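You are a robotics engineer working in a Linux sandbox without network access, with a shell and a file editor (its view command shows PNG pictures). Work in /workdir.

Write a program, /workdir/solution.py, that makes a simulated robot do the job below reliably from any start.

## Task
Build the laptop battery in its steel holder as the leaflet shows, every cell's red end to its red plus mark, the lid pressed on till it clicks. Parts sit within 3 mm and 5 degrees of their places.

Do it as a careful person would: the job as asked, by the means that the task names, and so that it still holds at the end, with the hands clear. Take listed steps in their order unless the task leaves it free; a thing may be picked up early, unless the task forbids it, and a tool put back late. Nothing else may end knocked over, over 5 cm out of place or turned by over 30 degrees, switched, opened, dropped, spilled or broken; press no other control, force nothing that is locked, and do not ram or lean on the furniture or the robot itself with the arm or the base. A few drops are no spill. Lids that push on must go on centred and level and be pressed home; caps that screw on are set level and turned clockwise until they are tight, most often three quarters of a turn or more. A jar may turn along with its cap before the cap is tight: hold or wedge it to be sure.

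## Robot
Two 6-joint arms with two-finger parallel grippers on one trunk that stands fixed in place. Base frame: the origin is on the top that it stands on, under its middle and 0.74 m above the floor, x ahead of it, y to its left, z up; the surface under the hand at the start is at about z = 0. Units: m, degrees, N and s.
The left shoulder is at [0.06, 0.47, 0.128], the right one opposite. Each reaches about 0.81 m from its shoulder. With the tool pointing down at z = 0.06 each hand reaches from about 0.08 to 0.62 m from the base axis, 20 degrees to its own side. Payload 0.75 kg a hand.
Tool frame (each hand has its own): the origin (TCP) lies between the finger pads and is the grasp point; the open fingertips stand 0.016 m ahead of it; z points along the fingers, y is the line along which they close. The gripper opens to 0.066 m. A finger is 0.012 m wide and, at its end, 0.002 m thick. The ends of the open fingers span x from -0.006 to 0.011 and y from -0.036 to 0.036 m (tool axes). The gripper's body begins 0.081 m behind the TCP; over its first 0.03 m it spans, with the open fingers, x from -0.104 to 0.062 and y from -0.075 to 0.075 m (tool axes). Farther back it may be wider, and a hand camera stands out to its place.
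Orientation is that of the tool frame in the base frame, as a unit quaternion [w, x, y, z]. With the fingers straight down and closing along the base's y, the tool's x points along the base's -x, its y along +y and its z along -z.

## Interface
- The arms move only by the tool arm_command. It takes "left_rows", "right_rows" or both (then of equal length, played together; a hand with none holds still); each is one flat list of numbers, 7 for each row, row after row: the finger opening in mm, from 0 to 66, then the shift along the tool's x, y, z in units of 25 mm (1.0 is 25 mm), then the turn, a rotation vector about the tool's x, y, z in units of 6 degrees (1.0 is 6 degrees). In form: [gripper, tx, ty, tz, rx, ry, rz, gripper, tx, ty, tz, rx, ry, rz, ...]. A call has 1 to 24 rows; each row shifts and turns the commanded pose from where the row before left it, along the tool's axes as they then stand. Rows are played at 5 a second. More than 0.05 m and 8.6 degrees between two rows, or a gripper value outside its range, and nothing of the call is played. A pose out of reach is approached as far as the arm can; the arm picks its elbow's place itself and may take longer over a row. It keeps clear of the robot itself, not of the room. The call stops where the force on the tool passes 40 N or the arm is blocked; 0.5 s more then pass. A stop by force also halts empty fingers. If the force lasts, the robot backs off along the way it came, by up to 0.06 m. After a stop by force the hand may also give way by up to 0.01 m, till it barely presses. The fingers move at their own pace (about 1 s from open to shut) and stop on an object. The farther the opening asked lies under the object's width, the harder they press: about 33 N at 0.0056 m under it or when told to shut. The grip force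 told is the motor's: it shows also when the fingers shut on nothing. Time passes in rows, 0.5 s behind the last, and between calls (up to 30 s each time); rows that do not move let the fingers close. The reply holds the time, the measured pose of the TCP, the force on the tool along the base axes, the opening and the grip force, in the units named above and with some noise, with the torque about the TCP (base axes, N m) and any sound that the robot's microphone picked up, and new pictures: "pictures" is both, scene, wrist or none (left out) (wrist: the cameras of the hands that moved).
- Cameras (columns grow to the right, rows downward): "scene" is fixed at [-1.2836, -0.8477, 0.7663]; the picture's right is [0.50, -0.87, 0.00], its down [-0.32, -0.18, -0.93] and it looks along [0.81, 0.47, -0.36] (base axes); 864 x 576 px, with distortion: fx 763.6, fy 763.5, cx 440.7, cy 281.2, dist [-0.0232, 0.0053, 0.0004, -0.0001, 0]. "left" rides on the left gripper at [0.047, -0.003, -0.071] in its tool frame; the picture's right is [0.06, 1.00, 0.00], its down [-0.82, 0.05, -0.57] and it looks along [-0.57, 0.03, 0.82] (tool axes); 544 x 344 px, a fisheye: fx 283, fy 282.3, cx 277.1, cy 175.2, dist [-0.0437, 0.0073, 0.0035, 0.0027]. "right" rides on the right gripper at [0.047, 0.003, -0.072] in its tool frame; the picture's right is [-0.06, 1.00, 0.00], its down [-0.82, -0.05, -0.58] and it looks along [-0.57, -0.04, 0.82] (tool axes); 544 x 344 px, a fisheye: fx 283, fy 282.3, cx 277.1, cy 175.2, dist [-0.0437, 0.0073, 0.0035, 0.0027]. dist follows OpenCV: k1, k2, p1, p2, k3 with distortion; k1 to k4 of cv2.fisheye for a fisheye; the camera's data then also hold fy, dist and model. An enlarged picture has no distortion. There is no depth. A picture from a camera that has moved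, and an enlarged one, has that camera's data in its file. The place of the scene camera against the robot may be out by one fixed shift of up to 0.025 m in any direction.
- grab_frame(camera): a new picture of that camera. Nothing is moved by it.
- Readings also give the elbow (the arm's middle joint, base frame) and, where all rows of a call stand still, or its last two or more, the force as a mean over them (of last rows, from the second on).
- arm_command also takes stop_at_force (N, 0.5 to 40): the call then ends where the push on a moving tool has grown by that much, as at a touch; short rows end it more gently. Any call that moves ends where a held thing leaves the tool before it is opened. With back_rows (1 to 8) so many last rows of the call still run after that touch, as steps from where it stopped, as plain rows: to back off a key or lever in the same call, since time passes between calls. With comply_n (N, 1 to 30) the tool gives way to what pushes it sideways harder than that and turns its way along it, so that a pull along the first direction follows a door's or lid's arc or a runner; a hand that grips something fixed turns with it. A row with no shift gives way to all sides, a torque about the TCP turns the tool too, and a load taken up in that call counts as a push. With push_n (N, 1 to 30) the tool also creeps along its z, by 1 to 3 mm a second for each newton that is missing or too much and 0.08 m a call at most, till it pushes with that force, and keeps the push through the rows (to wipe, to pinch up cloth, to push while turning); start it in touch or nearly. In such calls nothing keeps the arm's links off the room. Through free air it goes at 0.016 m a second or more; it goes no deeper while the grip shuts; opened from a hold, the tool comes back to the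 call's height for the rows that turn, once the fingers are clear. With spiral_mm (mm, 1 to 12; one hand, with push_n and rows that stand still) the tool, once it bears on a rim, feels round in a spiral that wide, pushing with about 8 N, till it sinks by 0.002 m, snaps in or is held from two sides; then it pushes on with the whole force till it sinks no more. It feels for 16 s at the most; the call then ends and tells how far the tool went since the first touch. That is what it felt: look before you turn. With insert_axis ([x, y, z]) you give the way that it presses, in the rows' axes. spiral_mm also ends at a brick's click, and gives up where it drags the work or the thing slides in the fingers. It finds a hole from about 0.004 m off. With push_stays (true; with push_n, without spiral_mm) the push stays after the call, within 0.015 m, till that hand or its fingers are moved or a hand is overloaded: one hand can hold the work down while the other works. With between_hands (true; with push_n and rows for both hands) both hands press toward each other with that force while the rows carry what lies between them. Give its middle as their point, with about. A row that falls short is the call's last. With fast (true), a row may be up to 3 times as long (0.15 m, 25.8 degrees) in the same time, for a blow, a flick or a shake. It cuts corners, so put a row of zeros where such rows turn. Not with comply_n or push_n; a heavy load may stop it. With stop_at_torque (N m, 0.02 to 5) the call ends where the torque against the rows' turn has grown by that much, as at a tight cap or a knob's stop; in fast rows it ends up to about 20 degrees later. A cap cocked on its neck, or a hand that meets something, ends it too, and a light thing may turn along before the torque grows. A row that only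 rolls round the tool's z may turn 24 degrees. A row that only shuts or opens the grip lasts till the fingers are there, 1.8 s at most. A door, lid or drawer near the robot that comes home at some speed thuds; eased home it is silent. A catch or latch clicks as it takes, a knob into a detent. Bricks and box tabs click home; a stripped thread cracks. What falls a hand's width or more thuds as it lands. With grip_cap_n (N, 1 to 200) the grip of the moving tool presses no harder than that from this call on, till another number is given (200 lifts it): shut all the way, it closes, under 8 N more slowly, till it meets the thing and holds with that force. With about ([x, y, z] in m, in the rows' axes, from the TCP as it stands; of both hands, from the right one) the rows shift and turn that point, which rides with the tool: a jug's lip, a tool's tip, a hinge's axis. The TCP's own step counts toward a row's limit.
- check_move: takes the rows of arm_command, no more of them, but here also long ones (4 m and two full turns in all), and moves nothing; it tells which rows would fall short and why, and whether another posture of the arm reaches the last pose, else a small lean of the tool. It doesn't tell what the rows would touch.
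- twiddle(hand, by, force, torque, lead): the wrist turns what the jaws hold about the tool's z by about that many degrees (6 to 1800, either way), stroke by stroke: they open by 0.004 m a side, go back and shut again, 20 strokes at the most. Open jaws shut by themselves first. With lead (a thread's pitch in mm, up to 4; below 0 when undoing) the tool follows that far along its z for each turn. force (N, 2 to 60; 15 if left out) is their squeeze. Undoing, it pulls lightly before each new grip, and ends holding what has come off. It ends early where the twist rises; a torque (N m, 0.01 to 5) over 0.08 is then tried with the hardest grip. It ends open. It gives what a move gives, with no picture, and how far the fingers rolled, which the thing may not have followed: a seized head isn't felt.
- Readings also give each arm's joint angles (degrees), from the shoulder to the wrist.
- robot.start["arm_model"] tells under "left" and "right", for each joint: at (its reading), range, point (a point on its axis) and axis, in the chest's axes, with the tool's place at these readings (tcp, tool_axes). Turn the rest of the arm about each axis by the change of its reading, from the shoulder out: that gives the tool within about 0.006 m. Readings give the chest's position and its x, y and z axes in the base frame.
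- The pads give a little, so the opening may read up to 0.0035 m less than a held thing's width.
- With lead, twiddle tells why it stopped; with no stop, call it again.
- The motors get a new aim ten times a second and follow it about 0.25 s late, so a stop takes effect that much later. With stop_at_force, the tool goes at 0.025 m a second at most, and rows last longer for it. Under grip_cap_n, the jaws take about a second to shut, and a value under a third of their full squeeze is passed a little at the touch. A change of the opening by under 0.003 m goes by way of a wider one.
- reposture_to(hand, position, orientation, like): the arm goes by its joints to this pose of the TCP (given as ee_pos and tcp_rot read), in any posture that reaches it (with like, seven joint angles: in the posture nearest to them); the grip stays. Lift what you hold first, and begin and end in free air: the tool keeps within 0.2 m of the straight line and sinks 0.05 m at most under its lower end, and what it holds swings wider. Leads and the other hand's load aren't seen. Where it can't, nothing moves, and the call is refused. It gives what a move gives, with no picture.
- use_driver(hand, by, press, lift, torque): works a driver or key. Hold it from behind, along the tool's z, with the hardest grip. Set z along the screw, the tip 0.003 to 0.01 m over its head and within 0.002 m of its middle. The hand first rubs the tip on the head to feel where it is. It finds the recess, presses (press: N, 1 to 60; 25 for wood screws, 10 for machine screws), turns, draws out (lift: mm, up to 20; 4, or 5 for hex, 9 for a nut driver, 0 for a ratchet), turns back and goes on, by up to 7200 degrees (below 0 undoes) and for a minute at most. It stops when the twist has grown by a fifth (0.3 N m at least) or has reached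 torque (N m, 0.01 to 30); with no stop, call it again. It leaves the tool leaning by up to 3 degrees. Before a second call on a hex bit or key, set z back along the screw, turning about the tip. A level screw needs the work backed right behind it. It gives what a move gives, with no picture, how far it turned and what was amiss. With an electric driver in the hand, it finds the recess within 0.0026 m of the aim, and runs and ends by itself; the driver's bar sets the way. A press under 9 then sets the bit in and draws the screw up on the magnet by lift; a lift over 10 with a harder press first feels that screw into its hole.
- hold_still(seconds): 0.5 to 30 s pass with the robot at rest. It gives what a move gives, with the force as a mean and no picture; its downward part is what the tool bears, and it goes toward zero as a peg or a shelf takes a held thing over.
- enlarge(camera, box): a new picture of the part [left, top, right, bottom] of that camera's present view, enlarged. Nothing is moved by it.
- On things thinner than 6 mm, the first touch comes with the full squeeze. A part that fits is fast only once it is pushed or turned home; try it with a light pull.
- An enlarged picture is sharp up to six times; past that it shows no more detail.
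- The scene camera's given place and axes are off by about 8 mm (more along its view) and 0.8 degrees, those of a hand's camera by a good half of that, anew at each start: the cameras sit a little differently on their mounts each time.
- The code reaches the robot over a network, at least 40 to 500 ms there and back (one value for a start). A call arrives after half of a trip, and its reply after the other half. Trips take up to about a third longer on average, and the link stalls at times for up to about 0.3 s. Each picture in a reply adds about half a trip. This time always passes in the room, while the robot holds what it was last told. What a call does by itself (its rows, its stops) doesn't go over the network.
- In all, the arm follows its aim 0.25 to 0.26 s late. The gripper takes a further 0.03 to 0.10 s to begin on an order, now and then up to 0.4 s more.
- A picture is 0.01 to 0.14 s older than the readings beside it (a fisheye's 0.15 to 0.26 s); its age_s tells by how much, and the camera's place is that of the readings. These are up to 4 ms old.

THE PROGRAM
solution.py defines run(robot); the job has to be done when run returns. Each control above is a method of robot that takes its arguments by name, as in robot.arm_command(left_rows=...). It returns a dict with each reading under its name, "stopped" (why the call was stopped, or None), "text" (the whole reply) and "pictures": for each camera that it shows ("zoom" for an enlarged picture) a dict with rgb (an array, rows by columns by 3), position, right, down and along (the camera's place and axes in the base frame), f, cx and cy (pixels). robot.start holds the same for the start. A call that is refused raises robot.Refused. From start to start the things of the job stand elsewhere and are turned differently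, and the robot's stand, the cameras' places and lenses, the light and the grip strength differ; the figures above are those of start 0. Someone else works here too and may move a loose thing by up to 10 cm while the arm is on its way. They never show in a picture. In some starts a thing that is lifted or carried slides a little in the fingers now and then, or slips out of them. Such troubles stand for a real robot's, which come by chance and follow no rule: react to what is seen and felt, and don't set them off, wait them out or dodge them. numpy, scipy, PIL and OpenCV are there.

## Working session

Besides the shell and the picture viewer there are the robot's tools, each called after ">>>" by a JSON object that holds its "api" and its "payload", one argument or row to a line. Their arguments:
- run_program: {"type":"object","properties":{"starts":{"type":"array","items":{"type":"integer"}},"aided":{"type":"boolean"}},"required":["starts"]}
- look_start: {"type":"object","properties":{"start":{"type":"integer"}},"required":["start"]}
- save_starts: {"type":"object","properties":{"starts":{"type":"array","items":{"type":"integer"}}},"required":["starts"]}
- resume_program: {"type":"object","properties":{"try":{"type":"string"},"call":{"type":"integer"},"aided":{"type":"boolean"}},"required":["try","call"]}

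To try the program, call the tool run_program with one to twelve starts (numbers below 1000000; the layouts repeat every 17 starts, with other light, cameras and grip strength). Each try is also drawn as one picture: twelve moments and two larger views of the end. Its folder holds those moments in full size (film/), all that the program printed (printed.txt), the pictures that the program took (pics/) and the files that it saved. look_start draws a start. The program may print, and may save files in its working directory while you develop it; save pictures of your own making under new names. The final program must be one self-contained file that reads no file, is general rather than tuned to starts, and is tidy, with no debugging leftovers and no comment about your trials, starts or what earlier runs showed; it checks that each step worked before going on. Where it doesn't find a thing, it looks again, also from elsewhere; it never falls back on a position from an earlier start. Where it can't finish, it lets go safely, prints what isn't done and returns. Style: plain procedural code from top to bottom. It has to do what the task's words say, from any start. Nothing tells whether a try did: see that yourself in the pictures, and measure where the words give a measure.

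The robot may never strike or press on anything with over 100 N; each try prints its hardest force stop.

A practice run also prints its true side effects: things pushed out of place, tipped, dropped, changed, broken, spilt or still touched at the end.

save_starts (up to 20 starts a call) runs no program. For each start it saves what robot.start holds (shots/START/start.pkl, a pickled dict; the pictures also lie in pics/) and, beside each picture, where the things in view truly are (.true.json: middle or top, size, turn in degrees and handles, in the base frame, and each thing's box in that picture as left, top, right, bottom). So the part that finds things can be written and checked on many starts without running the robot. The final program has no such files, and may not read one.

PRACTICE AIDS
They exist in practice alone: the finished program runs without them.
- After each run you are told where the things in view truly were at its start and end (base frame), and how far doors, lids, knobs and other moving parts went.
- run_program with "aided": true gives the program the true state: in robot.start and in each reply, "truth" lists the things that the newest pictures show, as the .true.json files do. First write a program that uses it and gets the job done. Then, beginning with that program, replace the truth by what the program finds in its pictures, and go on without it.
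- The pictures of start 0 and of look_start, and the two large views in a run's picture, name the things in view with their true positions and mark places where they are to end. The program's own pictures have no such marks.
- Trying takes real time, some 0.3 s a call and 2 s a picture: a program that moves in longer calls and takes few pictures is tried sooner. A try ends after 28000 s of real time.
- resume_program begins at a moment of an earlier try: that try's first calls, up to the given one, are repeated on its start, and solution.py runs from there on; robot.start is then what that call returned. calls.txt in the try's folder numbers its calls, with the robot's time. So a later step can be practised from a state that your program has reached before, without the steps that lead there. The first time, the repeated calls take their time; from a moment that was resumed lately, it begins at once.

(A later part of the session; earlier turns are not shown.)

View /workdir/runs/052_start124/film.png

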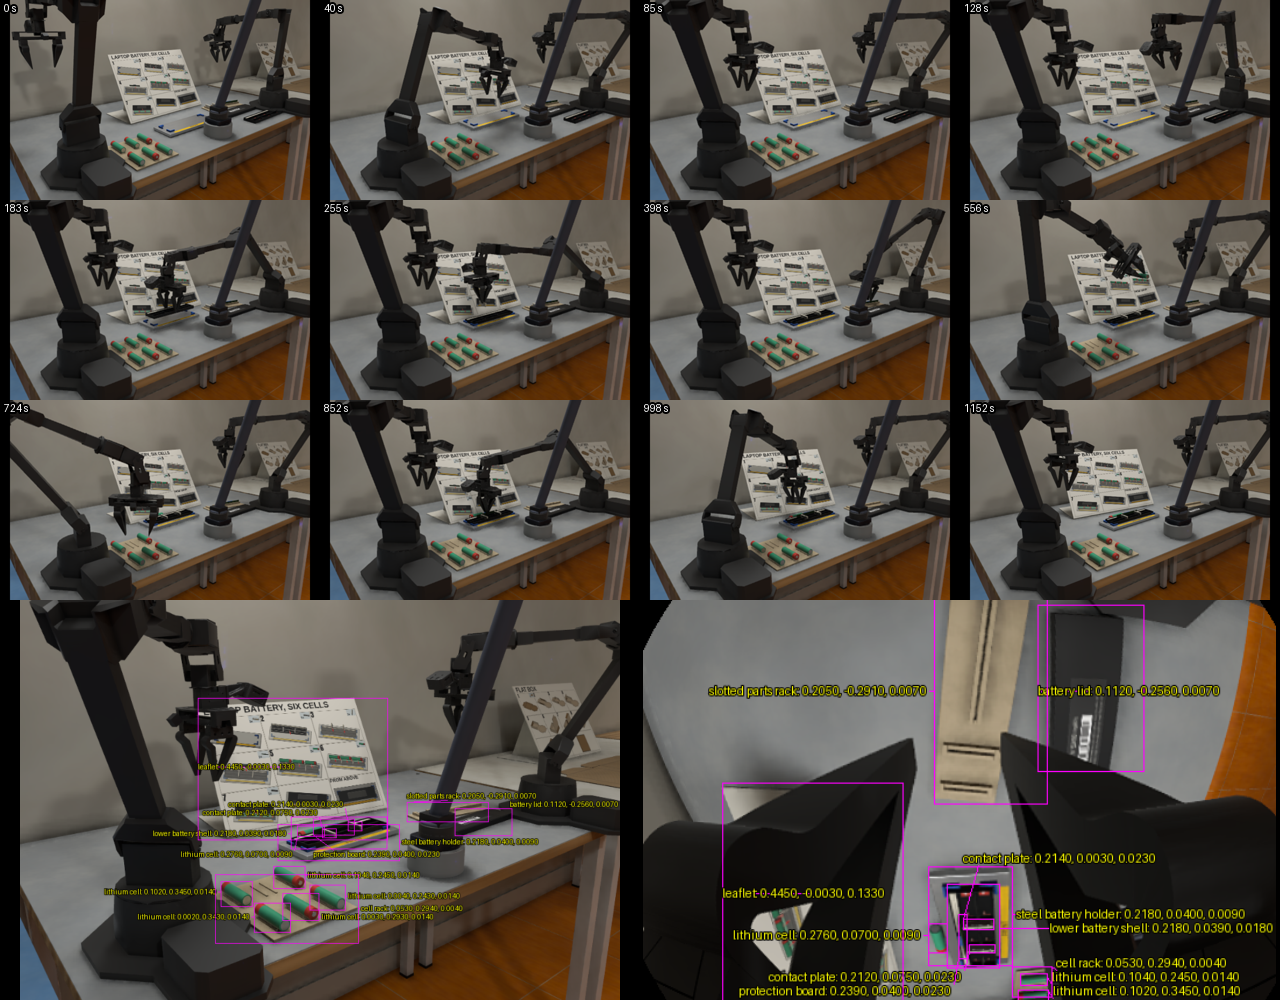

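```bash
cd /workdir/src; cat a_geometry.py c_motion.py
```

```text
"""Build the six-cell laptop battery in its steel holder, guided by the two hand cameras.

Lengths are in mm and angles in degrees. A pose is a 4 x 4 matrix in the base frame. A thing's x
points to the battery's plus end, its y to the rear and its z up. A hand's origin lies between the
ends of its fingers; its z points up the fingers, and its x is the way its camera looks.
"""
from contextlib import suppress

import cv2
import numpy as np
from numpy.linalg import inv, norm
from scipy.ndimage import gaussian_filter1d
from scipy.spatial import ConvexHull
from scipy.spatial.transform import Rotation


# ---------------------------------------------------------------- poses

def pose(x=0.0, y=0.0, z=0.0, yaw=0.0, pitch=0.0, roll=0.0):
    out = np.eye(4)
    out[:3, :3] = Rotation.from_euler("ZYX", [yaw, pitch, roll], degrees=True).as_matrix()
    out[:3, 3] = x, y, z
    return out


def from_twist(twist):
    out = np.eye(4)
    out[:3, :3] = Rotation.from_rotvec(twist[3:], degrees=True).as_matrix()
    out[:3, 3] = twist[:3]
    return out


def to_twist(frame):
    return np.r_[frame[:3, 3], Rotation.from_matrix(frame[:3, :3]).as_rotvec(degrees=True)]


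def moved(frame, points):
    return np.asarray(points, float) @ frame[:3, :3].T + frame[:3, 3]


def put_at(frame, point):
    return pose(*(point - frame[:3, 3])) @ frame


def bearing(way):
    return np.degrees(np.arctan2(way[1], way[0]))


def level(frame, z=0.0):
    return pose(frame[0, 3], frame[1, 3], z, bearing(frame[:, 0]))


def is_near(first, second, distance):
    return norm(first[:3, 3] - second[:3, 3]) < distance


def unit(vectors):
    return vectors / (norm(vectors, axis=-1, keepdims=True) + 1e-12)


# ---------------------------------------------------------------- shapes of the things

def solid(points, tint):
    """A convex body of one colour, with its faces and the edges between them."""
    points = np.array(points, float)
    hull = ConvexHull(points)
    ends, sides = [], []
    for i, neighbours in enumerate(hull.neighbors):
        for k, j in enumerate(neighbours):
            if i < j and hull.equations[i, :3] @ hull.equations[j, :3] < 0.9999:
                ends.append(np.delete(hull.simplices[i], k))
                sides.append(hull.equations[[i, j]])
    middle = points.mean(0)
    return {"points": points, "ends": np.array(ends), "sides": np.array(sides), "tint": tint, "middle": middle,
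            "radius": norm(points - middle, axis=1).max(), "planes": np.unique(hull.equations.round(6), axis=0)}


def corners(xs, ys, zs):
    return [(x, y, z) for x in xs for y in ys for z in zs]


def box(xs, ys, zs, tint):
    return solid(corners(xs, ys, zs), tint)


def rod(profile, tint):
    angles = np.radians(np.arange(0, 360, 12))
    return solid([(x, radius * np.cos(a), radius * np.sin(a)) for x, radius in profile for a in angles], tint)


def holder_shape():
    shape = [box((-125, 125), (-48, 48), (0, 12), "steel"), box((-99.7, 99.7), (-46.95, -36.05), (12, 12.1), "yellow")]
    bar = [(0, 12), (0, 16.2), (1.9, 18.3), (4.6, 18.3), (4.6, 12)]
    for a in (-1, 1):
        for b in (-1, 1):
            shape.append(solid([(a * (107.8 + d), b * y, z) for d, z in bar for y in (12.3, 28.4)], "blue"))
            shape.append(solid([(a * x, b * (28.3 + d), z) for d, z in bar for x in (91.6, 112.4)], "blue"))
    return shape


def shell_shape():
    shape = [box((-106.9, 106.9), (-27.45, 27.45), (0, 2), "black"), box((-105, 105), (15.7, 17.8), (2, 10.5), "black"),
             box((-105, 105), (-6.3, -3.8), (2, 10.5), "black"), box((-105.1, 105.1), (20.45, 25.65), (2, 9.2), "white")]
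    wall = [(0, 0), (0, 11.6), (0.5, 12.1), (1.5, 12.1), (1.5, 0)]
    for a in (-1, 1):
        shape.append(solid([(x, a * (27.5 - d), z) for d, z in wall for x in (-106.4, 106.4)], "black"))
        shape.append(solid([(a * (106.9 - d), y, z) for d, z in wall for y in (-27, 27)], "black"))
        shape.append(box((a * 57.1, a * 105.1), (17.8, 20.45), (2, 9.2), "white"))
        shape += [box((a * PITCH / 2 + b * 2.1, a * PITCH / 2 + b * 3), (-26, 16), (2, 8), "black") for b in (-1, 1)]
        # The shaded slopes of the holder's blue bars would pass for the end walls.
        shape += [box((a * 106.5, a * 110.3), (b * 11, b * 30), (0, 6.4), "hidden") for b in (-1, 1)]
    for x in (-PITCH, 0, PITCH):
        for y in (REAR_ROW, FRONT_ROW):
            shape += [box((x + 15.5, x + 30.1), (y - 6.4, y + 6.45), (2, 2.03), "red"),
                      box((x + 18.05, x + 27.45), (y - 0.25, y + 1.85), (2, 2.05), "white"),
                      box((x + 21.7, x + 23.8), (y - 3.95, y + 5.6), (2, 2.05), "white"),
                      box((x - 27.5, x - 23.15), (y + 0.7, y + 2.85), (2, 2.05), "white")]
    return shape


def fingertips(opening):
    shape, y = [], opening / 2
    for a in (-1, 1):
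        shape.append(solid(corners((-5, 5), (a * (y - 0.15), a * (y + 1.45)), (0,))
                           + corners((-9, 14), (a * (y + 2.4), a * (y + 14.35)), (24,)), "black"))
        shape.append(box((-9.5, 14.5), (a * (y + 2), a * (y + 15)), (24, 25), "hidden"))
    return shape


def fingers(opening):
    """Somewhat more than what the fingers hide from their camera."""
    shape, y = [], opening / 2 - 0.2
    for a in (-1, 1):
        shape.append(solid(corners((-5.4, 5.4), (a * (y - 0.3), a * (y + 2)), (0,))
                           + corners((-16.5, 28.5), (a * (y + 5), a * (y + 36)), (56,)), "hidden"))
        shape.append(box((-16.5, 22.5), (a * (y + 8), a * (y + 45)), (41, 76), "hidden"))
    return shape


PITCH, REAR_ROW, FRONT_ROW = 71.9, 6.0, -16.0
SHAPES = {
    "holder": holder_shape(),
    "shell": shell_shape(),
    "rack": [box((-105, 105), (-30, 30), (0, 5), "tan"), box((-19, 99), (-4, 4), (5, 13), "tan"),
             box((-92.7, -83.7), (-24, 24), (5, 13), "tan"), box((-52.7, -43.7), (-24, 24), (5, 13), "tan")],
    "plate": [box((-1.8, 1.8), (-19.8, 19.8), (15, 17), "ivory"), box((-0.8, 0.8), (-19.8, 19.8), (0, 4.5), "ivory"),
              box((-1.8, 1.8), (-19.8, -17.8), (4.5, 15), "ivory"), box((-1.8, 1.8), (17.8, 19.8), (4.5, 15), "ivory"),
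              box((-1.8, 1.8), (-17.8, 17.8), (4.5, 15), "steel")],
    "board": [box((-55, 55), (-0.8, 0.8), (0, 16), "olive"), box((-13.1, 13.1), (0.8, 5.6), (10.2, 16.4), "blue")],
    "cell": [rod(((-32.3, 8.4), (-31.7, 9), (20.5, 9)), "green"), rod(((20.5, 9), (31, 9)), "red"),
             rod(((-32.45, 7.4), (-32.3, 7.4)), "metal")],
    "lid": [solid(corners((-109, 109), (-29.5, 29.5), (0, 13.7)) + corners((-108.7, 108.7), (-29.2, 29.2), (14,)), "black"),
            box((-48.6, 22.25), (-5.2, 4.6), (14, 14.1), "white")],
    "mast": [rod(((0, 50), (55, 50), (130, 35)), "hidden")],
    "fallen_plate": [box((-19.8, 19.8), (-8.5, 8.5), (-1.5, 1.5), "pale")],
    "fallen_board": [box((-55, 55), (-8, 8), (-0.8, 0.8), "moss"), box((-13.1, 13.1), (2.2, 8.4), (0.8, 5.6), "blue")],
}

# The mix of red, green and blue that rises on entering a body of each tint.
CONTRAST = {"red": (1, -0.5, -0.5), "green": (-0.8, 1, -0.2), "blue": (-1, 0, 1), "yellow": (0.5, 0.5, -1), "tan": (1, 0, -1),
            "black": (-0.33, -0.33, -0.33), "white": (0, 0.5, 0.5), "ivory": (-0.5, 0, 1), "olive": (-1.2, 2, -0.8),
            "metal": (0.8, -1, 0.2), "pale": (0, 0.5, 0.5), "moss": (-1.2, 2, -0.8)}
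FAINT = ("metal", "olive")

# Where the parts stand in the parts rack.
RACKED = {"plate 1": pose(-88.2, 0, 5), "plate 2": pose(-48.2, 0, 5), "board": pose(40, 0.2, 5)}
# Where the shell belongs on the holder and the other parts on the shell, in the leaflet's order.
SEATS = {"shell": pose(0, 0, 12), "plate 1": pose(-PITCH / 2, -5, 2), "plate 2": pose(PITCH / 2, -5, 2),
         "board": pose(0, 19.4, 2),
         "cell 1": pose(PITCH, REAR_ROW, 11), "cell 2": pose(0, REAR_ROW, 11), "cell 3": pose(-PITCH, REAR_ROW, 11),
         "cell 4": pose(PITCH, FRONT_ROW, 11), "cell 5": pose(0, FRONT_ROW, 11), "cell 6": pose(-PITCH, FRONT_ROW, 11),
         "lid": pose(0, 0, 7.6)}


def kind(name):
    return name.split()[0]


def hidden(name):
    """The thing's shape as something that only blocks the view."""
    return [dict(body, tint="hidden") for body in SHAPES[kind(name)]]


# ---------------------------------------------------------------- moving an arm

UPPER_ARM, FOREARM, WRIST = 305.94, 300.0, 199.8
HAND = pose(2.5, 0, 16, pitch=180)  # the hand's frame in the tool's
STRAIGHT = pose(pitch=90)[:3, :3]  # the tool's axes when the wrist is not bent


def joints_at(arm, hand):
    tool = hand @ inv(HAND)
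    x, y, z = wrist = tool[:3, 3] - WRIST * tool[:3, 2] - arm["shoulder"]
    elbow = np.arccos(np.clip((wrist @ wrist - UPPER_ARM ** 2 - FOREARM ** 2) / (2 * UPPER_ARM * FOREARM), -1, 1))
    lift = -np.arctan2(z, np.hypot(x, y)) - np.arctan2(FOREARM * np.sin(elbow), UPPER_ARM + FOREARM * np.cos(elbow))
    forearm = Rotation.from_euler("ZY", [np.arctan2(y, x), lift + elbow])
    twist, bend, roll = (forearm.inv() * Rotation.from_matrix(tool[:3, :3] @ STRAIGHT.T)).as_euler("XYX")
    if np.cos(twist) < 0:
        twist, bend, roll = twist - np.pi * np.sign(twist), -bend, roll - np.pi * np.sign(roll)
    return np.degrees([np.arctan2(y, x), lift, elbow, twist, bend, roll])


def hand_at(arm, joints):
    frame = pose(*arm["shoulder"], joints[0], joints[1]) @ pose(UPPER_ARM, pitch=joints[2]) @ pose(FOREARM)
    frame[:3, :3] = frame[:3, :3] @ Rotation.from_euler("XYX", joints[3:], degrees=True).as_matrix() @ STRAIGHT
    return frame @ pose(z=WRIST) @ HAND


def reading(arm, name):
    return np.array(arm["reply"][arm["side"] + "_" + name])


def read_pose(arm):
    """The hand's pose as the motors tell it."""
    tool = pose(*1000 * reading(arm, "ee_pos"))
    tool[:3, :3] = Rotation.from_quat(np.roll(reading(arm, "tcp_rot"), -1)).as_matrix()
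    return tool @ HAND


def hand_pose(arm):
    """The hand's pose with the joints' errors taken out."""
    return hand_at(arm, joints_at(arm, read_pose(arm)) + arm["errors"])


def rows_through(arm, goals, stride=25, turn=8):
    rows, tool = [], read_pose(arm) @ inv(HAND)
    for goal in goals:
        goal = hand_at(arm, joints_at(arm, goal) - arm["errors"]) @ inv(HAND)
        way = to_twist(inv(tool) @ goal)
        count = int(max(norm(way[:3]) / stride, norm(way[3:]) / turn)) + 1
        for k in range(count):
            shift = Rotation.from_rotvec(-way[3:] * k / count, degrees=True).apply(way[:3] / count)
            rows.append([arm["opening"], *shift / 25, *way[3:] / count / 6])
        tool = goal
    return rows


def play(arm, rows, **options):
    for first in range(0, len(rows), 24):
        flat = [float(value) for row in rows[first:first + 24] for value in row]
        arm["reply"] = arm["robot"].arm_command(**{arm["side"] + "_rows": flat}, **options)
        arm["clicked"] |= any(sound in str(arm["reply"].get("heard")) for sound in ("snap", "click"))
        if arm["reply"]["stopped"]:
            raise RuntimeError(arm["reply"]["stopped"])
        if "leant on" in arm["reply"]["text"]:
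            raise RuntimeError("an arm has touched something")


def rest(arm, count):
    return [[arm["opening"], 0, 0, 0, 0, 0, 0]] * count


def go(arm, *goals, stride=25):
    play(arm, rows_through(arm, goals, stride) + rest(arm, 1))
    arm["strain"] = arm["strain"] + to_twist(inv(hand_pose(arm)) @ goals[-1])


def set_opening(arm, opening, **options):
    arm["opening"] = opening
    play(arm, rest(arm, 4), **options)


def outward(arm, point):
    return unit((point - arm["shoulder"]) * (1, 1, 0))


def from_shoulder(arm, frame):
    return norm(frame[:2, 3] - arm["shoulder"][:2])


def rise(arm, height):
    """Lifts the hand slowly by at least that much, leaning the aim against the sag toward the shoulder."""
    start = hand_pose(arm)
    away = outward(arm, start[:3, 3])
    go(arm, pose(*5 * away + (0, 0, 14)) @ start, pose(*6 * away + (0, 0, height + 14)) @ start, stride=6)
    short = start[2, 3] + height - hand_pose(arm)[2, 3]
    if short > 3:
        go(arm, pose(z=short + 3) @ hand_pose(arm), stride=6)


def hub(arm):
    """A place on the arm's own side where the hand can turn freely, clear of the mast and the shoulder."""
    return pose(160, 220 * arm["sign"], 70, -90 * arm["sign"])


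def off_mast(hand):
    """The hand's pose, moved outward as far as it takes to keep the open fingers clear of the mast."""
    return pose(*unit(hand[:2, 3]) * max(0, 120 - norm(hand[:2, 3]))) @ hand


def route(arm, goal):
    """A way to the goal that stays above the things on the table and makes its large turns at the hub."""
    now, middle = hand_pose(arm), hub(arm)
    first, last = (pose(z=max(0, middle[2, 3] - end[2, 3])) @ end for end in (now, goal))
    turn = norm(to_twist(inv(now) @ goal)[3:])
    if norm(goal[:2, 3] - now[:2, 3]) < 170 and turn < 40:
        return [first, last, goal]
    return [first, put_at(now, middle[:3, 3])] + [middle] * int(turn > 120) + [put_at(goal, middle[:3, 3]), last, goal]


def upright_at_hub(arm, hand):
    """The pose high over the hub from which the wrist has only to bend to point the hand that way."""
    bend = np.degrees(np.arccos(hand[2, 2])) * unit(np.cross(hand[:3, 2], (0, 0, 1)))
    return put_at(from_twist(np.r_[0, 0, 0, bend]) @ hand, hub(arm)[:3, 3] + (0, 0, 80))


def travel(arm, goal):
    now = hand_pose(arm)
    if now[2, 2] < 0.82 and now[2, 3] > 120:
        go(arm, now @ pose(z=40), upright_at_hub(arm, now), stride=15)
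    go(arm, *route(arm, goal))


def in_reach(arm, goals):
    flat = [float(value) for row in rows_through(arm, goals, 1000, 90) for value in row]
    return "short" not in arm["robot"].check_move(**{arm["side"] + "_rows": flat})["text"]


def park(arm):
    spot = pose(220, 330 * arm["sign"], 180, -90 * arm["sign"])
    if norm(spot[:3, 3] - hand_pose(arm)[:3, 3]) > 60:
        travel(arm, spot)


def inch(arm, goal, way, step, gain=0.55, slack=1.0):
    """One short step along the way, which also makes up for part of the error across it.

    Errors that are smaller than the jerk of a sticking joint are left alone.
    """
    now = hand_pose(arm)
    error, up = goal[:3, 3] - now[:3, 3], now[:3, 2]
    error -= error @ way * way
    across = np.cross((0, 0, 1), outward(arm, now[:3, 3]))
    swing, twist = error @ across, to_twist(goal @ inv(now))[3:] @ up
    error -= swing * across
    swing, twist = swing * (abs(swing) > 0.4 * slack), twist * (abs(twist) > 0.15 * slack)
    turn = gain * (np.degrees(np.cross(swing * across, up) / (WRIST + 16)) + twist * up)
    go(arm, put_at(from_twist(np.r_[0, 0, 0, turn]) @ now, now[:3, 3] + gain * (error + swing * across) + step * way))
    if "out of reach" in arm["reply"]["text"]:
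        raise RuntimeError("the hand cannot get there")


def glide(arm, goal, up=(0, 0, 1), mouth=0.0, force=6.5, beyond=0.0):
    """Lowers the hand to the goal, or up to `beyond` past it, till it bears on something; gives its height above the goal.

    Just over the height `mouth` it slows down till it is lined up.
    """
    up, forces = np.array(up, float), []
    for _ in range(70):
        error = goal[:3, 3] - hand_pose(arm)[:3, 3]
        height = -error @ up
        forces.append(reading(arm, "contact_force"))
        push = forces[-1] - np.median(forces[:7], 0)
        touching = push @ up > 2 or norm(push) > 4
        if not touching:
            arm["strain"] = np.zeros(6)
        if height < 0.5 - beyond or push @ up > force:
            break
        astray = 0 < mouth < height < mouth + 4 and norm(error + height * up) > 0.8
        inch(arm, goal, -up, 0.5 if astray else np.clip(0.09 * height, 1.5, 5), 0 if touching or height < mouth - 4 else 0.55)
    return height


def slide(arm, way, length, gain=0.0):
    """Moves the hand sideways by that length, or till what it holds meets a wall."""
    start, free = hand_pose(arm), reading(arm, "contact_force")
    for _ in range(16):
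        if (hand_pose(arm) - start)[:3, 3] @ way > length or (free - reading(arm, "contact_force")) @ way > 6:
            break
        inch(arm, start, way, 1, gain)


def haul(arm, way, length):
    """Moves the hand that far along the way with what it bears on, under a light push down."""
    start = hand_pose(arm)
    for _ in range(45):
        force = reading(arm, "contact_force")
        if (hand_pose(arm) - start)[:3, 3] @ way > length or force @ way < -33:
            break
        go(arm, pose(*2.5 * way + (0, 0, np.clip(0.3 * (force[2] - 3), -0.8, 2.5))) @ hand_pose(arm))
    ease(arm)


def stroke(arm, goal, way, length):
    """Sets the shut fingers on what lies at the goal, and draws it that far along the way."""
    arm["opening"] = 0
    travel(arm, pose(z=30) @ goal)
    glide(arm, goal, force=3, beyond=8)
    haul(arm, way, length)
    rise(arm, 25)


def drag(arm, spot, way, length):
    """A stroke at a spot of the table, with the hand leaning away from the mast."""
    ahead = way * np.sign(way @ outward(arm, spot))
    lean = np.cross((0, 0, 1), unit(spot)) * np.clip(85 - norm(spot) / 2, 0, 22)
    stroke(arm, pose(*spot) @ from_twist(np.r_[0, 0, 0, lean]) @ pose(yaw=bearing(ahead), pitch=10), way, length)


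def press(arm, way, force):
    play(arm, rest(arm, 12), push_n=force, insert_axis=(way @ (hand_pose(arm) @ inv(HAND))[:3, :3]).tolist())


def ease(arm, lift=0.0):
    """Takes back what the aim has gone past the hand since it touched, so that the arm stops pushing."""
    go(arm, pose(z=lift) @ hand_pose(arm) @ from_twist(-arm["strain"]))
    arm["strain"] = np.zeros(6)
```

```bash
cd /workdir/src; cat e_task.py
```

```text
# ---------------------------------------------------------------- taking a part

# For each kind: the hand's pose on it; the width held; the openings to take it and to let it go; the height over its
# seat at which it enters; the push that shows that it has landed; the width of the enlargements; how far behind the
# seat the hand stands to look at it; how it may move in the fingers and lie in its seat (a doubt and a search for each).
GRIPS = {
    "shell": {"hand": pose(z=3), "width": 55.3, "open": 66, "free": 66, "mouth": 8, "force": 6.5, "zoom": 0,
              "backs": (67, 20), "slip": ((3, 0.2, 1.5, 1, 4, 1), (8, 0, 0, 0, 8, 0)),
              "play": ((2, 2, 2, 3, 2, 1), (3, 3, 4, 0, 0, 0))},
    "plate": {"hand": pose(z=10.5, yaw=90), "width": 3.6, "open": 16, "free": 30, "mouth": 10, "force": 3, "zoom": 190,
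              "backs": (35, -30), "slip": ((0.2, 3, 1, 2, 0.7, 0.7), (0, 9, 0, 0, 0, 0)),
              "play": ((0.5, 2, 2, 8, 4, 2), (2, 5, 5, 18, 0, 0))},
    "board": {"hand": pose(0, 2.4, 11.2), "width": 6.4, "open": 18, "free": 22, "mouth": 10, "force": 3.5, "zoom": 190,
              "backs": (45, 10), "slip": ((3, 0.2, 1, 1, 0.05, 1), (8, 0, 0, 0, 0, 0)),
              "play": ((2, 1, 2, 4, 1, 1), (3, 2, 4, 0, 0, 0))},
    "cell": {"hand": pose(z=-4.5), "width": 18, "open": 25, "free": 21.5, "mouth": 0, "force": 6, "zoom": 190,
             "backs": (45, 10), "slip": ((3, 0.2, 1.5, 0.01, 4, 1), (8, 0, 0, 0, 8, 0)),
             "play": ((0.02, 1, 4, 0.01, 8, 1), (0, 2, 7, 0, 12, 0))},
    "lid": {"hand": pose(z=3.5), "width": 59, "open": 66, "free": 66, "mouth": 8, "force": 3, "zoom": 0,
            "backs": (67, 20), "slip": ((3, 0.2, 1.5, 1, 4, 1), (20, 0, 0, 0, 8, 0)),
            "play": ((2, 2, 2, 3, 2, 1), (3, 3, 4, 0, 0, 0))},
    "fallen_plate": {"width": 17, "free": 48},
    "fallen_board": {"width": 16, "free": 32},
}
WIDE = ("shell", "lid")


def facing(arm, frame):
    """No turn or a half turn, whichever makes a hand lined up with the frame look away from its shoulder."""
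    return pose(yaw=180 * (frame[1, 0] * arm["sign"] > 0))


def usual_grip(arm, name):
    """The hand's pose on the part, turned so that it suits the arm at the holder."""
    holder = arm["things"]["holder"]
    return GRIPS[kind(name)]["hand"] @ (pose(yaw=180 * (holder[0, 1] < 0)) if kind(name) == "plate" else facing(arm, holder))


def choose_grip(arm, name):
    """The hand's pose on the part and the roll about the part's x that keeps the hand clear of the robot; None if none does."""
    grip, things = usual_grip(arm, name), arm["things"]
    by_shoulder = from_shoulder(arm, things[name]) < 200
    if name in WIDE:  # something may lie beside its middle
        grip = pose((0, 50, -50)[arm["misses"].count(name) % 3]) @ grip
    if kind(name) != "cell" and not by_shoulder:
        return grip, 0
    away = outward(arm, things[name][:3, 3]) if by_shoulder else unit(things[name][:3, 3] * (1, 1, 0))
    for lean in (0, 7, 14, 20) if kind(name) == "cell" else (0,):
        roll = -lean * np.sign(away @ things[name][:3, 1])
        part, shallower = pose(*-6 * away) @ things[name] @ pose(roll=roll), pose(z=lean / 7) @ grip
        if in_reach(arm, route(arm, part @ pose(z=35) @ shallower) + [part @ shallower]):
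            return shallower, roll
    return None


def draw_nearer(arm, name):
    """Draws a part, or the rack that it is in, a little away from the arm's foot."""
    things = arm["things"]
    if from_shoulder(arm, things[name]) > 200:
        raise RuntimeError(f"{name} is out of reach")
    middle, way = things[name][:3, 3], outward(arm, things[name][:3, 3])
    axis = things[name][:3, int(kind(name) == "cell")]
    spot = middle + 75 * axis * np.sign(axis @ way) + (0, 0, {"cell": -9, "lid": 14}.get(kind(name), 2))
    if name in RACKED and "rack" in things:
        spot = moved(things["rack"], (-68, 0, 5))
    drag(arm, spot, way, np.clip(172 - from_shoulder(arm, things[name]), 20, 32))


def roll_free(arm, name):
    """Rolls a cell that lies against something a little toward the open table."""
    things = arm["things"]
    middle, across = things[name][:3, 3], level(things[name])[:3, 1]
    away = things["holder"][:3, 3] - middle
    for other in {"holder", "lid", "rack"} & set(things):
        if 0 < norm(gap_to(things, other, middle)) < 22:
            away = gap_to(things, other, middle)
    way = across * np.sign(across @ away)
    drag(arm, middle - 2 * way + (0, 0, 9), way, 18)


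def holds(arm):
    return max(arm["width"] - 2.4, 0.25) < 1000 * reading(arm, "opening") < arm["width"] + 1.5


def shut_on(arm, name, grasp):
    """Shuts the fingers on the part, which has that pose in the hand's frame; tells whether they hold it."""
    set_opening(arm, 0, grip_cap_n=200)
    arm.update(held=name, grasp=grasp, width=GRIPS[kind(name)]["width"])
    return holds(arm)


def draw_out(arm):
    """Slides a long part out from under the arm's foot, just above the table."""
    hand = hand_pose(arm)
    for shift in range(0, 100, 5):
        shoulder = moved(inv(hand @ pose(shift)), arm["shoulder"])
        if norm(np.maximum(np.abs(shoulder[:2]) - (109, 30), 0)) > 125:
            break
    if shift:
        go(arm, hand @ pose(6, 0, 14, pitch=-3), hand @ pose(shift + 3, 0, 14, pitch=-3), stride=8)


def tilt_doubt(things, name):
    """How unsure a part's roll and pitch are: little if it lies level."""
    tilt = 0.4 if things[name][2, 2] > 0.9995 else 4
    return 0.01 if kind(name) == "cell" else tilt, tilt


def pick(arm, name, grip, roll):
    """Looks at the part from two heights, grips it and lifts it."""
    spec, things = GRIPS[kind(name)], arm["things"]
    racked = [other for other in RACKED if "rack" in things and other in things
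              and is_near(things[other], things["rack"] @ RACKED[other], 10)]
    group = ["rack"] + racked if name in racked else [name]
    arm["opening"] = max(spec["open"], 45)
    travel(arm, things[name] @ pose(roll=roll) @ pose(z=55) @ grip)
    view, search = look(arm), (40 if name in WIDE else 15, 15, 0, 0, 0, 6)
    score = measure(view, things, group, (8, 8, 3, *tilt_doubt(things, name), 4), search, least=0.25)
    if score < (0.25 if "rack" in group else 0.4):
        raise RuntimeError(f"{name} is not where it was seen")
    if name in WIDE:  # one side of it may rest on something
        measure(view, things, group, (4, 4, 6, 8, 8, 2), (6, 4, 0, 16, 0, 0), least=max(score + 0.06, 0.85))
    go(arm, things[name] @ pose(roll=roll) @ pose(z=24) @ grip)
    view = look(arm, spec["zoom"] and 210, things[name][:3, 3])
    if measure(view, things, group, (2, 2, 2, *tilt_doubt(things, name), 1), (3, 3, 0, 0, 0, 0)) < (0.8 if name in WIDE else 0.55):
        raise RuntimeError(f"{name} is not where it was seen")
    if name == "board":
        measure(view, things, [name], (2, 1, 0.5, 1, 0.1, 1), (5, 0, 0, 0, 0, 0))
    on_holder = is_near(things[name], seat_of(arm, name), 15)
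    arm["opening"] = min(spec["open"], spec["free"]) if on_holder else spec["open"]
    part = things[name] @ pose(roll=roll)
    height = glide(arm, part @ grip, part[:3, 2], force=4)
    ease(arm, 1.5)
    if kind(name) == "cell" and height + grip[2, 3] > 0.5 and not on_holder:
        rise(arm, 25)
        roll_free(arm, name)
        raise RuntimeError(f"the fingers do not get round {name}")
    if on_holder:
        set_opening(arm, 0, grip_cap_n=3)
    if not shut_on(arm, name, inv(grip) @ pose(z=-height)):
        arm["misses"].append(name)
        raise RuntimeError(f"{name} was not gripped")
    if name in WIDE:
        draw_out(arm)
    arm["homes"].setdefault(name, level(hand_pose(arm) @ arm["grasp"], part[2, 3]))
    rise(arm, 15)


def arm_for(arms, name):
    """The arm that holds the part or is nearest to it; if neither knows where it is, they look for it."""
    for arm in list(arms):
        if not any(name in other["things"] for other in arms):
            make_room(arms, arm)
            take_stock(arm)
    seeing = [arm for arm in arms if name in arm["things"]]
    if not seeing:
        for arm in arms:
            arm["in_vain"] += 1
        raise RuntimeError(f"{name} was not found")
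    best = max(seeing, key=lambda arm: (arm["held"] == name, arm["things"][name][1, 3] * arm["sign"] + 150 * (arm is arms[0])))
    make_room(arms, best)
    return best


def make_room(arms, arm):
    """Parks the other arm, and puts this one first in the list."""
    arms.sort(key=lambda other: other is not arm)
    park(arms[1])


# ---------------------------------------------------------------- building a part in

def off_seat(arm, name):
    return to_twist(inv(seat_of(arm, name)) @ arm["things"][name])


def over_seat(arm, height):
    """The hand's pose with the held part that high over its seat; in the front row the finger must land on the wall."""
    ahead = 1.0 if SEATS[arm["held"]][1, 3] == FRONT_ROW else 0.0
    return seat_of(arm, arm["held"]) @ pose(0, -ahead, height) @ inv(arm["grasp"])


def look_at_held(arm, zoom=True):
    """Corrects how the held part lies in the fingers, and gives the view."""
    name = arm["held"]
    view = look(arm, zoom and GRIPS[kind(name)]["zoom"], moved(hand_pose(arm), (-15, 0, -5)))
    held = {name: view["hand"] @ arm["grasp"]}
    shadow = [(inv(arm["eye"]), [box((-5, 40), (-20, 20), (12, 13), "hidden")])] * (kind(name) == "plate")
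    measure(dict(view, others=view["others"] + shadow), held, [name], *GRIPS[kind(name)]["slip"], least=0.2)
    arm["things"][name], arm["grasp"] = held[name], inv(view["hand"]) @ held[name]
    if not holds(arm):
        raise RuntimeError(f"{name} has slipped out of the fingers")
    return view


def bring(arm):
    """Carries the held part to its seat, and follows the holder if it has been moved.

    A wide part hides the holder, so the camera looks from beside it; that only tells whether it still stands there.
    """
    wide, followed = arm["held"] in WIDE, False
    for _ in range(3):
        holder, shell = arm["things"]["holder"], arm["shell"]
        beside = pose(70 if holder[0, 3] < 180 else -70, 75 * arm["sign"]) if wide else np.eye(4)
        travel(arm, beside @ over_seat(arm, 48))
        if see_holder(arm, look_at_held(arm, zoom=False), 14):
            if wide and not followed and is_near(holder, arm["things"]["holder"], 5):
                arm["things"]["holder"], arm["shell"] = holder, shell
            return
        arm["things"]["holder"], followed = find_holder(arm)[0], True
    raise RuntimeError("the holder is not where it was seen")


def set_lid_on(arm, slack):
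    """Lets the lid go just over the rim if it is centred but for the slack; held any longer, it would jolt the parts inside."""
    goal, down = over_seat(arm, 0), np.array([0, 0, -1.0])
    for _ in range(3):
        glide(arm, goal, mouth=11, force=3, beyond=-11.5)
        for _ in range(16):
            x, y, height, _, _, yaw = to_twist(inv(goal) @ hand_pose(arm))
            if height < 9.7 and max(abs(x), abs(y) + abs(yaw)) < slack:
                print("lid", "release", round(x, 1), round(y, 1), round(yaw, 2), round(height, 1))  # dev
                set_opening(arm, GRIPS["lid"]["free"])
                return True
            if height < 8:
                break
            inch(arm, goal, down, 0.6, slack=0.6)
        slide(arm, -down, 5, 0.55)
    return False


def lower(arm, failures):
    """Lowers the held part into its seat; tells whether it went in.

    A part that has slid down in the fingers lands early, so the slack grows with each failure. A cell that has
    landed on a plate is tipped up at that end, and is then lowered a little farther from it.
    """
    name, slack = arm["held"], 2.4 + 0.6 * failures
    spec, cell = GRIPS[kind(name)], kind(name) == "cell"
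    aside = 1.2 * np.sign(off_seat(arm, name)[4]) if cell and failures else 0
    go(arm, over_seat(arm, 34 if cell else 27), stride=10)
    view = look_at_held(arm)
    if name not in WIDE:
        see_holder(arm, view)
    if name == "lid":
        return set_lid_on(arm, slack / 5)
    goal = pose(*aside * seat_of(arm, name)[:3, 0]) @ over_seat(arm, 0)
    height = glide(arm, goal, mouth=spec["mouth"], force=spec["force"], beyond=3)
    if not cell:
        return height < slack
    look_at_held(arm)
    off = off_seat(arm, name)
    print(name, "held", off.round(1))  # dev
    return off[2] < 8 + slack and abs(off[4]) < 12


def open_fingers(arm):
    """Opens the fingers round the held part; if they wedge between walls, it first takes the part a little higher."""
    opening = GRIPS[kind(arm["held"])]["free"]
    ease(arm, 1.5)
    if arm["held"] == "board":  # the rear finger has to clear the shell's wall
        set_opening(arm, arm["width"] + 2.5)
        slide(arm, np.array([0, 0, 1.0]), 1.5, 0.55)
    for _ in range(3):
        set_opening(arm, opening, grip_cap_n=200)
        if 1000 * reading(arm, "opening") > opening - 1.3:
            return
        set_opening(arm, 0)
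        slide(arm, np.array([0, 0, 1.0]), 2, 0.55)
    set_opening(arm, opening)


def let_go(arm):
    open_fingers(arm)
    arm["held"] = None
    rise(arm, 25)


def inspect(arm, name):
    """Looks slantwise at the part's seat and notes how the part lies; gives the view if it sits well.

    If the part does not show, a steeper view, which cannot tell its height, may find it for another grip.
    """
    things, spec = arm["things"], GRIPS[kind(name)]
    points = np.vstack([body["points"] for body in SHAPES[kind(name)]])
    arm["opening"] = 66
    for steep, back in enumerate(spec["backs"]):
        travel(arm, off_mast(level(seat_of(arm, name), 58) @ facing(arm, things["holder"]) @ pose(-back)))
        things[name] = seat_of(arm, name)
        view = look(arm, spec["zoom"] and 220, things[name][:3, 3])
        see_holder(arm, view)
        things[name] = seat_of(arm, name)
        if measure(view, things, [name], *spec["play"]) > 0.5:
            off = off_seat(arm, name)
            raised = (moved(from_twist(off), points) - points)[:, 2].max()
            print(name, "seated", off.round(1), round(raised, 1))  # dev
            highest, steepest = {"cell": (4.8, 2.3), "lid": (3.3, 0.6)}.get(kind(name), (3.3, 90))
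            sits = raised < highest and abs(off[1]) < 2.6 and abs(off[4]) < steepest
            return view if sits and not steep else None
    del things[name]
    raise RuntimeError(f"{name} is not in its seat")


def settle(arm, name):
    """Inspects the part; a cell that rests on a rib or wall with one end is first stroked toward its other end."""
    for left in reversed(range(3)):
        view = inspect(arm, name)
        seat, off = seat_of(arm, name), off_seat(arm, name)
        if view or not left or kind(name) != "cell" or abs(off[1]) > 2.6 or abs(off[4]) > 11:
            return view
        stroke(arm, seat @ pose(z=12) @ facing(arm, seat), np.sign(off[4]) * seat[:3, 0], 5)


def clear_spot(arm):
    """A pose for the held part on the clearest place of the table, tilted so that a thin part falls on a face."""
    others = {name: place for name, place in arm["things"].items() if name != arm["held"]}
    spots = [np.array(spot) for spot in corners(range(5, 230, 10), np.arange(0, 230, 20) * arm["sign"], (0,)) if norm(spot) > 190]
    spot = max(spots, key=lambda spot: min(norm(gap_to(others, name, spot + (0, y, 0))) for name in others for y in (-45, 0, 45)))
    along, normal = arm["grasp"][:3, 0], arm["grasp"][:3, 2] * np.sign(arm["grasp"][2, 2])
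    roll = np.clip(np.degrees(np.arcsin(np.cross(normal, (0, 0, 1)) @ along)), -30, 30)
    hand = pose(yaw=-90 * arm["sign"]) @ from_twist(np.r_[0, 0, 0, roll * along])
    return put_at(hand @ arm["grasp"], spot + (0, 0, 6 + abs(roll) / 3))


def put_back(arm):
    """Lays the held part down where this hand first picked it up, or else on a clear spot."""
    home = (arm["homes"][arm["held"]] if arm["held"] in arm["homes"] else clear_spot(arm)) @ inv(arm["grasp"])
    travel(arm, pose(z=30) @ home)
    glide(arm, home, force=3)
    arm["things"].pop(arm["held"], None)
    let_go(arm)
```

```bash
cd /workdir/src; cat g_job.py
```

```text
# ---------------------------------------------------------------- setting parts upright and closing the lid

PLATES = ("plate 1", "plate 2")
LEAN = 0.8  # how far the top of an upright plate may seem to be from over its slot


def lean_of(arm, view, name):
    """How far the bright top of a plate is from over its slot, along the holder's x; zero if the view does not show it well."""
    picture, frame = view["pictures"][0], inv(view["camera"]) @ seat_of(arm, name)
    xs, width = np.arange(-8, 8, 0.1), 38
    points = moved(frame, corners(xs, range(-16, 17), (16.45,)))
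    pixels = project(picture, points)
    free = (in_picture(picture, pixels) & (cast(view["others"], unit(points))[1] == "")).reshape(len(xs), -1).all(0)
    if free.sum() < 6 or abs(inv(frame)[0, 3]) > 105:
        return 0.0
    whiteness = np.median(sample(picture["rgb"], pixels.reshape(len(xs), -1, 2)).min(2)[:, free], 1)
    rise = gaussian_filter1d(whiteness, 2, order=1)
    lean = xs[np.argmax(rise[:-width] - rise[width:]) + width // 2]
    print(name, "lean", lean)  # dev
    return lean


def straighten(arms, name):
    """Pushes a leaning plate upright with the edge of one finger, between the rows of cells; tells whether it had to."""
    for count in range(5):
        arm = arms[0]
        turn = facing(arm, arm["things"]["holder"])
        lean = lean_of(arm, view_holder(arm, SEATS[name][0, 3] + 20 * turn[0, 0], 220, SEATS[name][:3, 3]), name)
        if abs(lean) < LEAN:
            return count > 0
        side, seat = np.sign(lean), seat_of(arm, name)
        start = seat @ pose(17 * side, 34.5, 13.5) @ turn
        if from_shoulder(arm, start) > 570 and not arms[1]["held"]:
            make_room(arms, arms[1])
            continue
        go(arm, pose(z=22) @ start)
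        glide(arm, start, force=3)
        ease(arm)
        for _ in range(30):
            gap = side * moved(inv(seat), hand_pose(arm)[:3, 3])[0] - 7.5
            if gap < 3.5:
                view = look(arm)
                if gap < -1.5 or see_holder(arm, view) and side * lean_of(arm, view, name) < 0.5:
                    break
            inch(arm, start, -side * seat[:3, 0], 1.5 if gap > 4.5 else 0.6)
        go(arm, seat @ pose(24 * side, 34.5, 17) @ turn, stride=4)
        rise(arm, 20)
    raise RuntimeError(f"{name} does not stay upright")


def board_lean(arm):
    """How many degrees the board leans to the rear, from where its connector is against the shell's wall."""
    view = view_holder(arm, 0, 100, (0, 22, 28))
    things = dict(arm["things"], board=seat_of(arm, "board") @ pose(y=0.8))
    if measure(view, things, ["board"], (2, 1, 0.01, 0.01, 0.01, 0.3), (3, 0, 0, 0, 0, 0)) < SHOWN:
        raise RuntimeError("the board is not in its slot")
    return ((inv(things["shell"]) @ things["board"])[1, 3] - 19.59) / 0.155


def right_board(arms):
    """Tips a leaning board toward the cells with one finger, which levers its foot to the back of the slot, and eases it back."""
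    arm = arms[0]
    for count in range(8):
        lean = board_lean(arm)
        print("board", "lean", lean)  # dev
        if lean < 0.6 + count / 4:
            return
        shell = arm["things"]["shell"]
        glide(arm, shell @ pose(0, -2.5, 16) @ facing(arm, shell), force=3)
        ease(arm, 3)
        slide(arm, -shell[:3, 1], 9 + moved(inv(arm["things"]["holder"]), hand_pose(arm)[:3, 3])[1])
        print("board", "pushed", moved(inv(arm["things"]["holder"]), hand_pose(arm)[:3, 3]).round(1))  # dev
        go(arm, pose(*16 * shell[:3, 1] + (0, 0, 2)) @ hand_pose(arm), stride=0.35)
        rise(arm, 20)
    raise RuntimeError("the board does not stay upright")


def set_upright(arms):
    """Sets the board and the plates upright, till one round finds nothing to do."""
    for _ in range(4):
        right_board(arms)
        if not any([straighten(arms, name) for name in PLATES]):
            return
    raise RuntimeError("the plates do not stay upright")


def press_lid(arms):
    """Presses on the lid with the shut fingers till it snaps; the push leans so that the soft arm does not drag it."""
    arm = arms[0]
    for x in (0, 45, -45):
        arm["opening"] = 0
        spot = seat_of(arm, "lid") @ pose(x, 0, 15) @ facing(arm, arm["things"]["holder"])
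        travel(arm, pose(z=25) @ spot)
        glide(arm, spot, force=2.5, beyond=4)
        way = unit((0, 0, -1) - 0.5 * outward(arm, spot[:3, 3]))
        for force in (10, 19, 24, 30):
            press(arm, way, force)
            if any(other["clicked"] for other in arms):
                break
        for force in (8, 1):
            press(arm, way, force)
        slide(arm, -way, 3)
        rise(arm, 20)
        if any(other["clicked"] for other in arms):
            if not inspect(arm, "lid"):
                raise RuntimeError("the lid does not sit level")
            return
    raise RuntimeError("the lid has not clicked")


# ---------------------------------------------------------------- the job

def tow(arm, holder, end, way):
    """Grips the outer blue bar at one end of the empty holder, and draws it a little along the way."""
    goal = holder @ pose(97 * end, 30.6, 12.5) @ facing(arm, holder)
    arm["opening"] = 20
    travel(arm, pose(z=30) @ goal)
    glide(arm, goal, force=3, beyond=3)
    ease(arm)
    set_opening(arm, 0, grip_cap_n=200)
    haul(arm, holder[:3, :3] @ unit(np.array(way)), 24)
    set_opening(arm, 20)
    rise(arm, 25)


def shift_holder(arms):
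    """Shifts the holder if it stands too near the mast, or too far aside for an arm; tells whether it had to."""
    first, built = arms[0]["things"]["holder"], arms[0]["built"]
    turn, leeway = pose(yaw=180 * (first[0, 1] < 0)), 14 * bool(built)
    for count in range(8):
        holder = arms[0]["things"]["holder"] @ turn
        mast = inv(holder)[:3, 3]
        far = [arm["sign"] for arm in arms for name in SEATS if name in arm["things"] and name not in built
               and from_shoulder(arm, seat_of(arms[0], name)) > 574 + leeway]
        if np.hypot(max(abs(mast[0]) - PITCH, 0), mast[1]) < 114 - leeway:
            end = 1 if bearing((inv(first @ turn) @ holder)[:, 0]) < mast[0] / 5 else -1
            pull, push = (0, 1, 0), pose(105 * end, -58, 0, 90)
        elif far:
            end = far[0] if built else -far[0]
            pull, push = (97 * end, 30.6, 0), pose(135 * end, 0, 0, 90 + 90 * end)
        else:
            return count > 0
        if arms[0]["held"]:
            put_back(arms[0])
        make_room(arms, min(arms, key=lambda arm: arm["sign"] * end))
        view_holder(arms[0], 60 * end)
        holder = arms[0]["things"]["holder"] @ turn
        if built:
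            drag(arms[0], (holder @ push)[:3, 3], (holder @ push)[:3, 0], 18)
        else:
            tow(arms[0], holder, end, pull)
        view_holder(arms[0], 60 * end)
        print("pushed holder", to_twist(arms[0]["things"]["holder"]).round())  # dev
    raise RuntimeError("the holder stands out of reach")


def set_in(arms):
    """Sets the held part into its seat and lets it go; if a cell stays out, the other hand sees to the plates."""
    arm, other = arms
    for failures in range(6):
        if failures == 3 and kind(arm["held"]) == "cell":
            make_room(arms, other)
            for plate in PLATES:
                straighten(arms, plate)
            make_room(arms, arm)
            bring(arm)
        if lower(arm, failures):
            let_go(arm)
            return
        ease(arm)
        rise(arm, 30)
    raise RuntimeError(f"{arm['held']} does not go in")


def build_in(arms, name):
    """Fetches the part and sets it into its seat; gives the view that shows it there."""
    if name in RACKED and any(name in arm["homes"] for arm in arms) and not any(arm["held"] == name for arm in arms):
        retrieve(arms, name)
    for _ in range(4):
        shift_holder(arms)
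        arm = arm_for(arms, name)
        if not arm["held"]:
            grip = choose_grip(arm, name)
            if not grip:
                draw_nearer(arm, name)
                take_stock(arm)
                continue
            on_holder = is_near(arm["things"][name], seat_of(arm, name), 60)
            if name in WIDE and not on_holder:
                view_holder(arm, -67 * facing(arm, arm["things"]["holder"])[0, 0])
            pick(arm, name, *grip)
            if name == "lid" and on_holder:
                put_back(arm)
                set_upright(arms)
                continue
        bring(arm)
        if shift_holder(arms):
            continue
        set_in(arms)
        view = settle(arm, name)
        if view:
            arm["built"].append(name)
            return view
    raise RuntimeError(f"{name} does not sit in its seat")


def back_off(arm):
    """After a trouble: opens fingers that have lost their part, lifts the hand and forgets the loose things."""
    if arm["held"] and not holds(arm):
        set_opening(arm, GRIPS[kind(arm["held"])]["free"])
        arm["held"] = None
    if hand_pose(arm)[2, 3] < 50:
        rise(arm, 25)
    if not arm["held"]:
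        arm["things"] = {name: place for name, place in arm["things"].items() if name in arm["built"] + ["holder"]}


def attempt(step, arms, *details):
    """Does a step of the job, and starts it again after a trouble."""
    for left in reversed(range(6)):
        try:
            return step(arms, *details)
        except Exception as trouble:
            print("Trouble:", trouble)
            isinstance(trouble, RuntimeError) or print(_tb.format_exc())  # dev
            back_off(arms[0])
            if not left:
                raise


def get_ready(arms, arm):
    make_room(arms, arm)
    calibrate(arm)
    take_stock(arm)


def clear_away(arm):
    """Puts back what the hand still holds, and takes the hand out of the way."""
    if arm["held"]:
        put_back(arm)
    arm["opening"] = 66
    park(arm)


def run(robot):
    built = []
    arms = [new_arm(robot, side, built) for side in ("left", "right")]
    try:
        for arm in arms:
            go(arm, pose(220, 330 * arm["sign"], 210), pose(220, 330 * arm["sign"], 200, -90 * arm["sign"]))
        for arm in list(arms):
            attempt(get_ready, arms, arm)
        for name in SEATS:
            if name == "lid":
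                attempt(set_upright, arms)
            view = attempt(build_in, arms, name)
            for plate in [plate for plate in PLATES if plate in built and name != "lid" and abs(lean_of(arms[0], view, plate)) > LEAN]:
                attempt(straighten, arms, plate)
        attempt(press_lid, arms)
        print("The battery is built and its lid has clicked.")
    except Exception as trouble:
        print(f"Stopped, as {trouble}. Not done:", ", ".join([name for name in SEATS if name not in built] + ["pressing the lid on"]))
    for arm in arms:
        try:
            clear_away(arm)
        except Exception as trouble:
            print(f"The {arm['side']} hand is not clear: {trouble}")
```

```bash
cd /workdir; awk '$2>490 && $2<700' runs/052_start124/calls.txt | grep -v check_move | cut -c1-150 | tr '\n' ';'; ls runs/052_start124/pics | grep png | tr '\n' ' '
```

```text
287 490.5 s arm_command;288 491.6 s arm_command;289 493.4 s arm_command;290 494.4 s arm_command;291 500.4 s arm_command;292 501.7 s arm_command;293 502.8 s arm_command;294 503.9 s arm_command;295 505.0 s arm_command;296 506.0 s arm_command;297 507.1 s arm_command;298 508.2 s arm_command;299 509.2 s arm_command;300 510.3 s arm_command;301 511.4 s arm_command;302 512.4 s arm_command;303 513.5 s arm_command;304 514.6 s arm_command;305 515.6 s arm_command;306 516.7 s arm_command;307 517.8 s arm_command;308 518.9 s arm_command;309 519.9 s arm_command;310 521.0 s arm_command;311 522.1 s arm_command;312 523.2 s arm_command;313 524.3 s arm_command;314 525.9 s arm_command;315 528.2 s arm_command;316 533.7 s arm_command;317 534.9 s arm_command;318 540.0 s arm_command;319 541.1 s arm_command;320 546.9 s arm_command;321 552.4 s arm_command;322 553.4 s arm_command;323 556.1 s arm_command;324 557.2 s arm_command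;325 563.6 s arm_command;326 564.7 s arm_command;327 567.2 s arm_command;328 568.2 s arm_command;329 569.7 s arm_command;330 570.7 s arm_command;331 571.8 s arm_command;332 572.9 s arm_command;333 573.9 s arm_command;334 575.0 s arm_command;335 576.1 s arm_command;336 577.1 s arm_command;337 578.2 s arm_command;338 579.3 s arm_command;339 580.4 s arm_command;340 581.4 s arm_command;341 582.5 s arm_command;342 583.5 s arm_command;343 584.6 s arm_command;344 585.7 s arm_command;345 586.7 s arm_command;346 587.8 s arm_command;347 588.9 s arm_command;348 590.0 s arm_command;349 591.7 s arm_command;350 593.4 s arm_command;351 594.8 s arm_command;352 598.9 s arm_command;353 604.5 s arm_command;354 605.5 s arm_command;355 609.6 s arm_command;356 615.1 s arm_command;357 617.1 s arm_command;358 618.4 s arm_command;359 620.2 s arm_command;360 621.8 s arm_command;361 622.9 s arm_command;362 628.1 s arm_command;363 630.0 s arm_command;364 631.1 s arm_command;365 632.8 s arm_command;366 633.9 s arm_command;367 635.9 s arm_command;368 636.9 s arm_command;369 639.5 s arm_command;370 640.6 s arm_command;371 642.4 s arm_command;372 643.4 s arm_command;373 652.2 s arm_command;374 654.5 s arm_command;375 655.6 s arm_command;376 657.3 s arm_command;377 658.4 s arm_command;378 667.1 s arm_command;379 669.0 s arm_command;380 674.0 s arm_command;381 675.1 s arm_command;382 679.8 s arm_command;383 681.3 s arm_command;384 682.3 s arm_command;385 684.1 s arm_command;386 685.1 s arm_command;387 687.3 s arm_command;388 688.4 s arm_command;389 690.9 s arm_command;390 692.0 s arm_command;391 693.7 s arm_command;392 694.8 s arm_command;000_left.png 000_right.png 000_scene.png 007_left.png 009_left.png 010_zoom.png 012_left.png 014_left.png 017_left.png 022_left.png 025_left.png 027_left.png 030_left.png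 032_left.png 037_left.png 039_left.png 042_left.png 045_left.png 047_left.png 052_right.png 055_right.png 056_zoom.png 057_right.png 060_right.png 063_right.png 065_right.png 070_right.png 072_right.png 075_right.png 077_right.png 080_right.png 084_right.png 087_right.png 089_right.png 112_right.png 115_right.png 145_right.png 148_right.png 150_right.png 152_zoom.png 175_right.png 177_right.png 178_zoom.png 205_right.png 206_zoom.png 210_right.png 212_right.png 213_zoom.png 235_right.png 238_right.png 239_zoom.png 266_right.png 267_zoom.png 269_right.png 271_right.png 272_zoom.png 299_right.png 302_right.png 304_right.png 306_right.png 308_right.png 310_right.png 314_left.png 317_left.png 319_left.png 321_left.png 323_left.png 326_left.png 329_left.png 331_left.png 362_right.png 368_left.png 372_right.png 404_right.png 407_right.png 410_right.png 412_right.png 414_right.png 416_right.png 418_right.png 422_right.png 424_right.png 428_left.png 431_left.png 433_left.png 436_left.png 438_left.png 440_left.png 443_left.png 445_left.png 448_left.png 450_left.png 453_left.png 454_zoom.png 456_left.png 457_zoom.png 460_left.png 462_left.png 464_left.png 466_left.png 468_left.png 473_right.png 475_right.png 477_right.png 479_right.png 481_right.png 483_right.png 485_right.png 486_zoom.png 508_right.png 510_right.png 511_zoom.png 546_right.png 547_zoom.png 554_right.png 556_right.png 557_zoom.png 568_left.png 570_left.png 571_zoom.png 608_left.png 610_left.png 612_left.png 614_left.png 616_left.png 622_left.png 624_left.png 625_zoom.png 686_left.png 688_left.png 690_left.png 692_left.png 694_left.png 701_left.png 704_left.png 706_left.png 708_left.png 710_left.png 717_left.png 719_left.png 721_left.png 723_left.png 725_left.png 
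```

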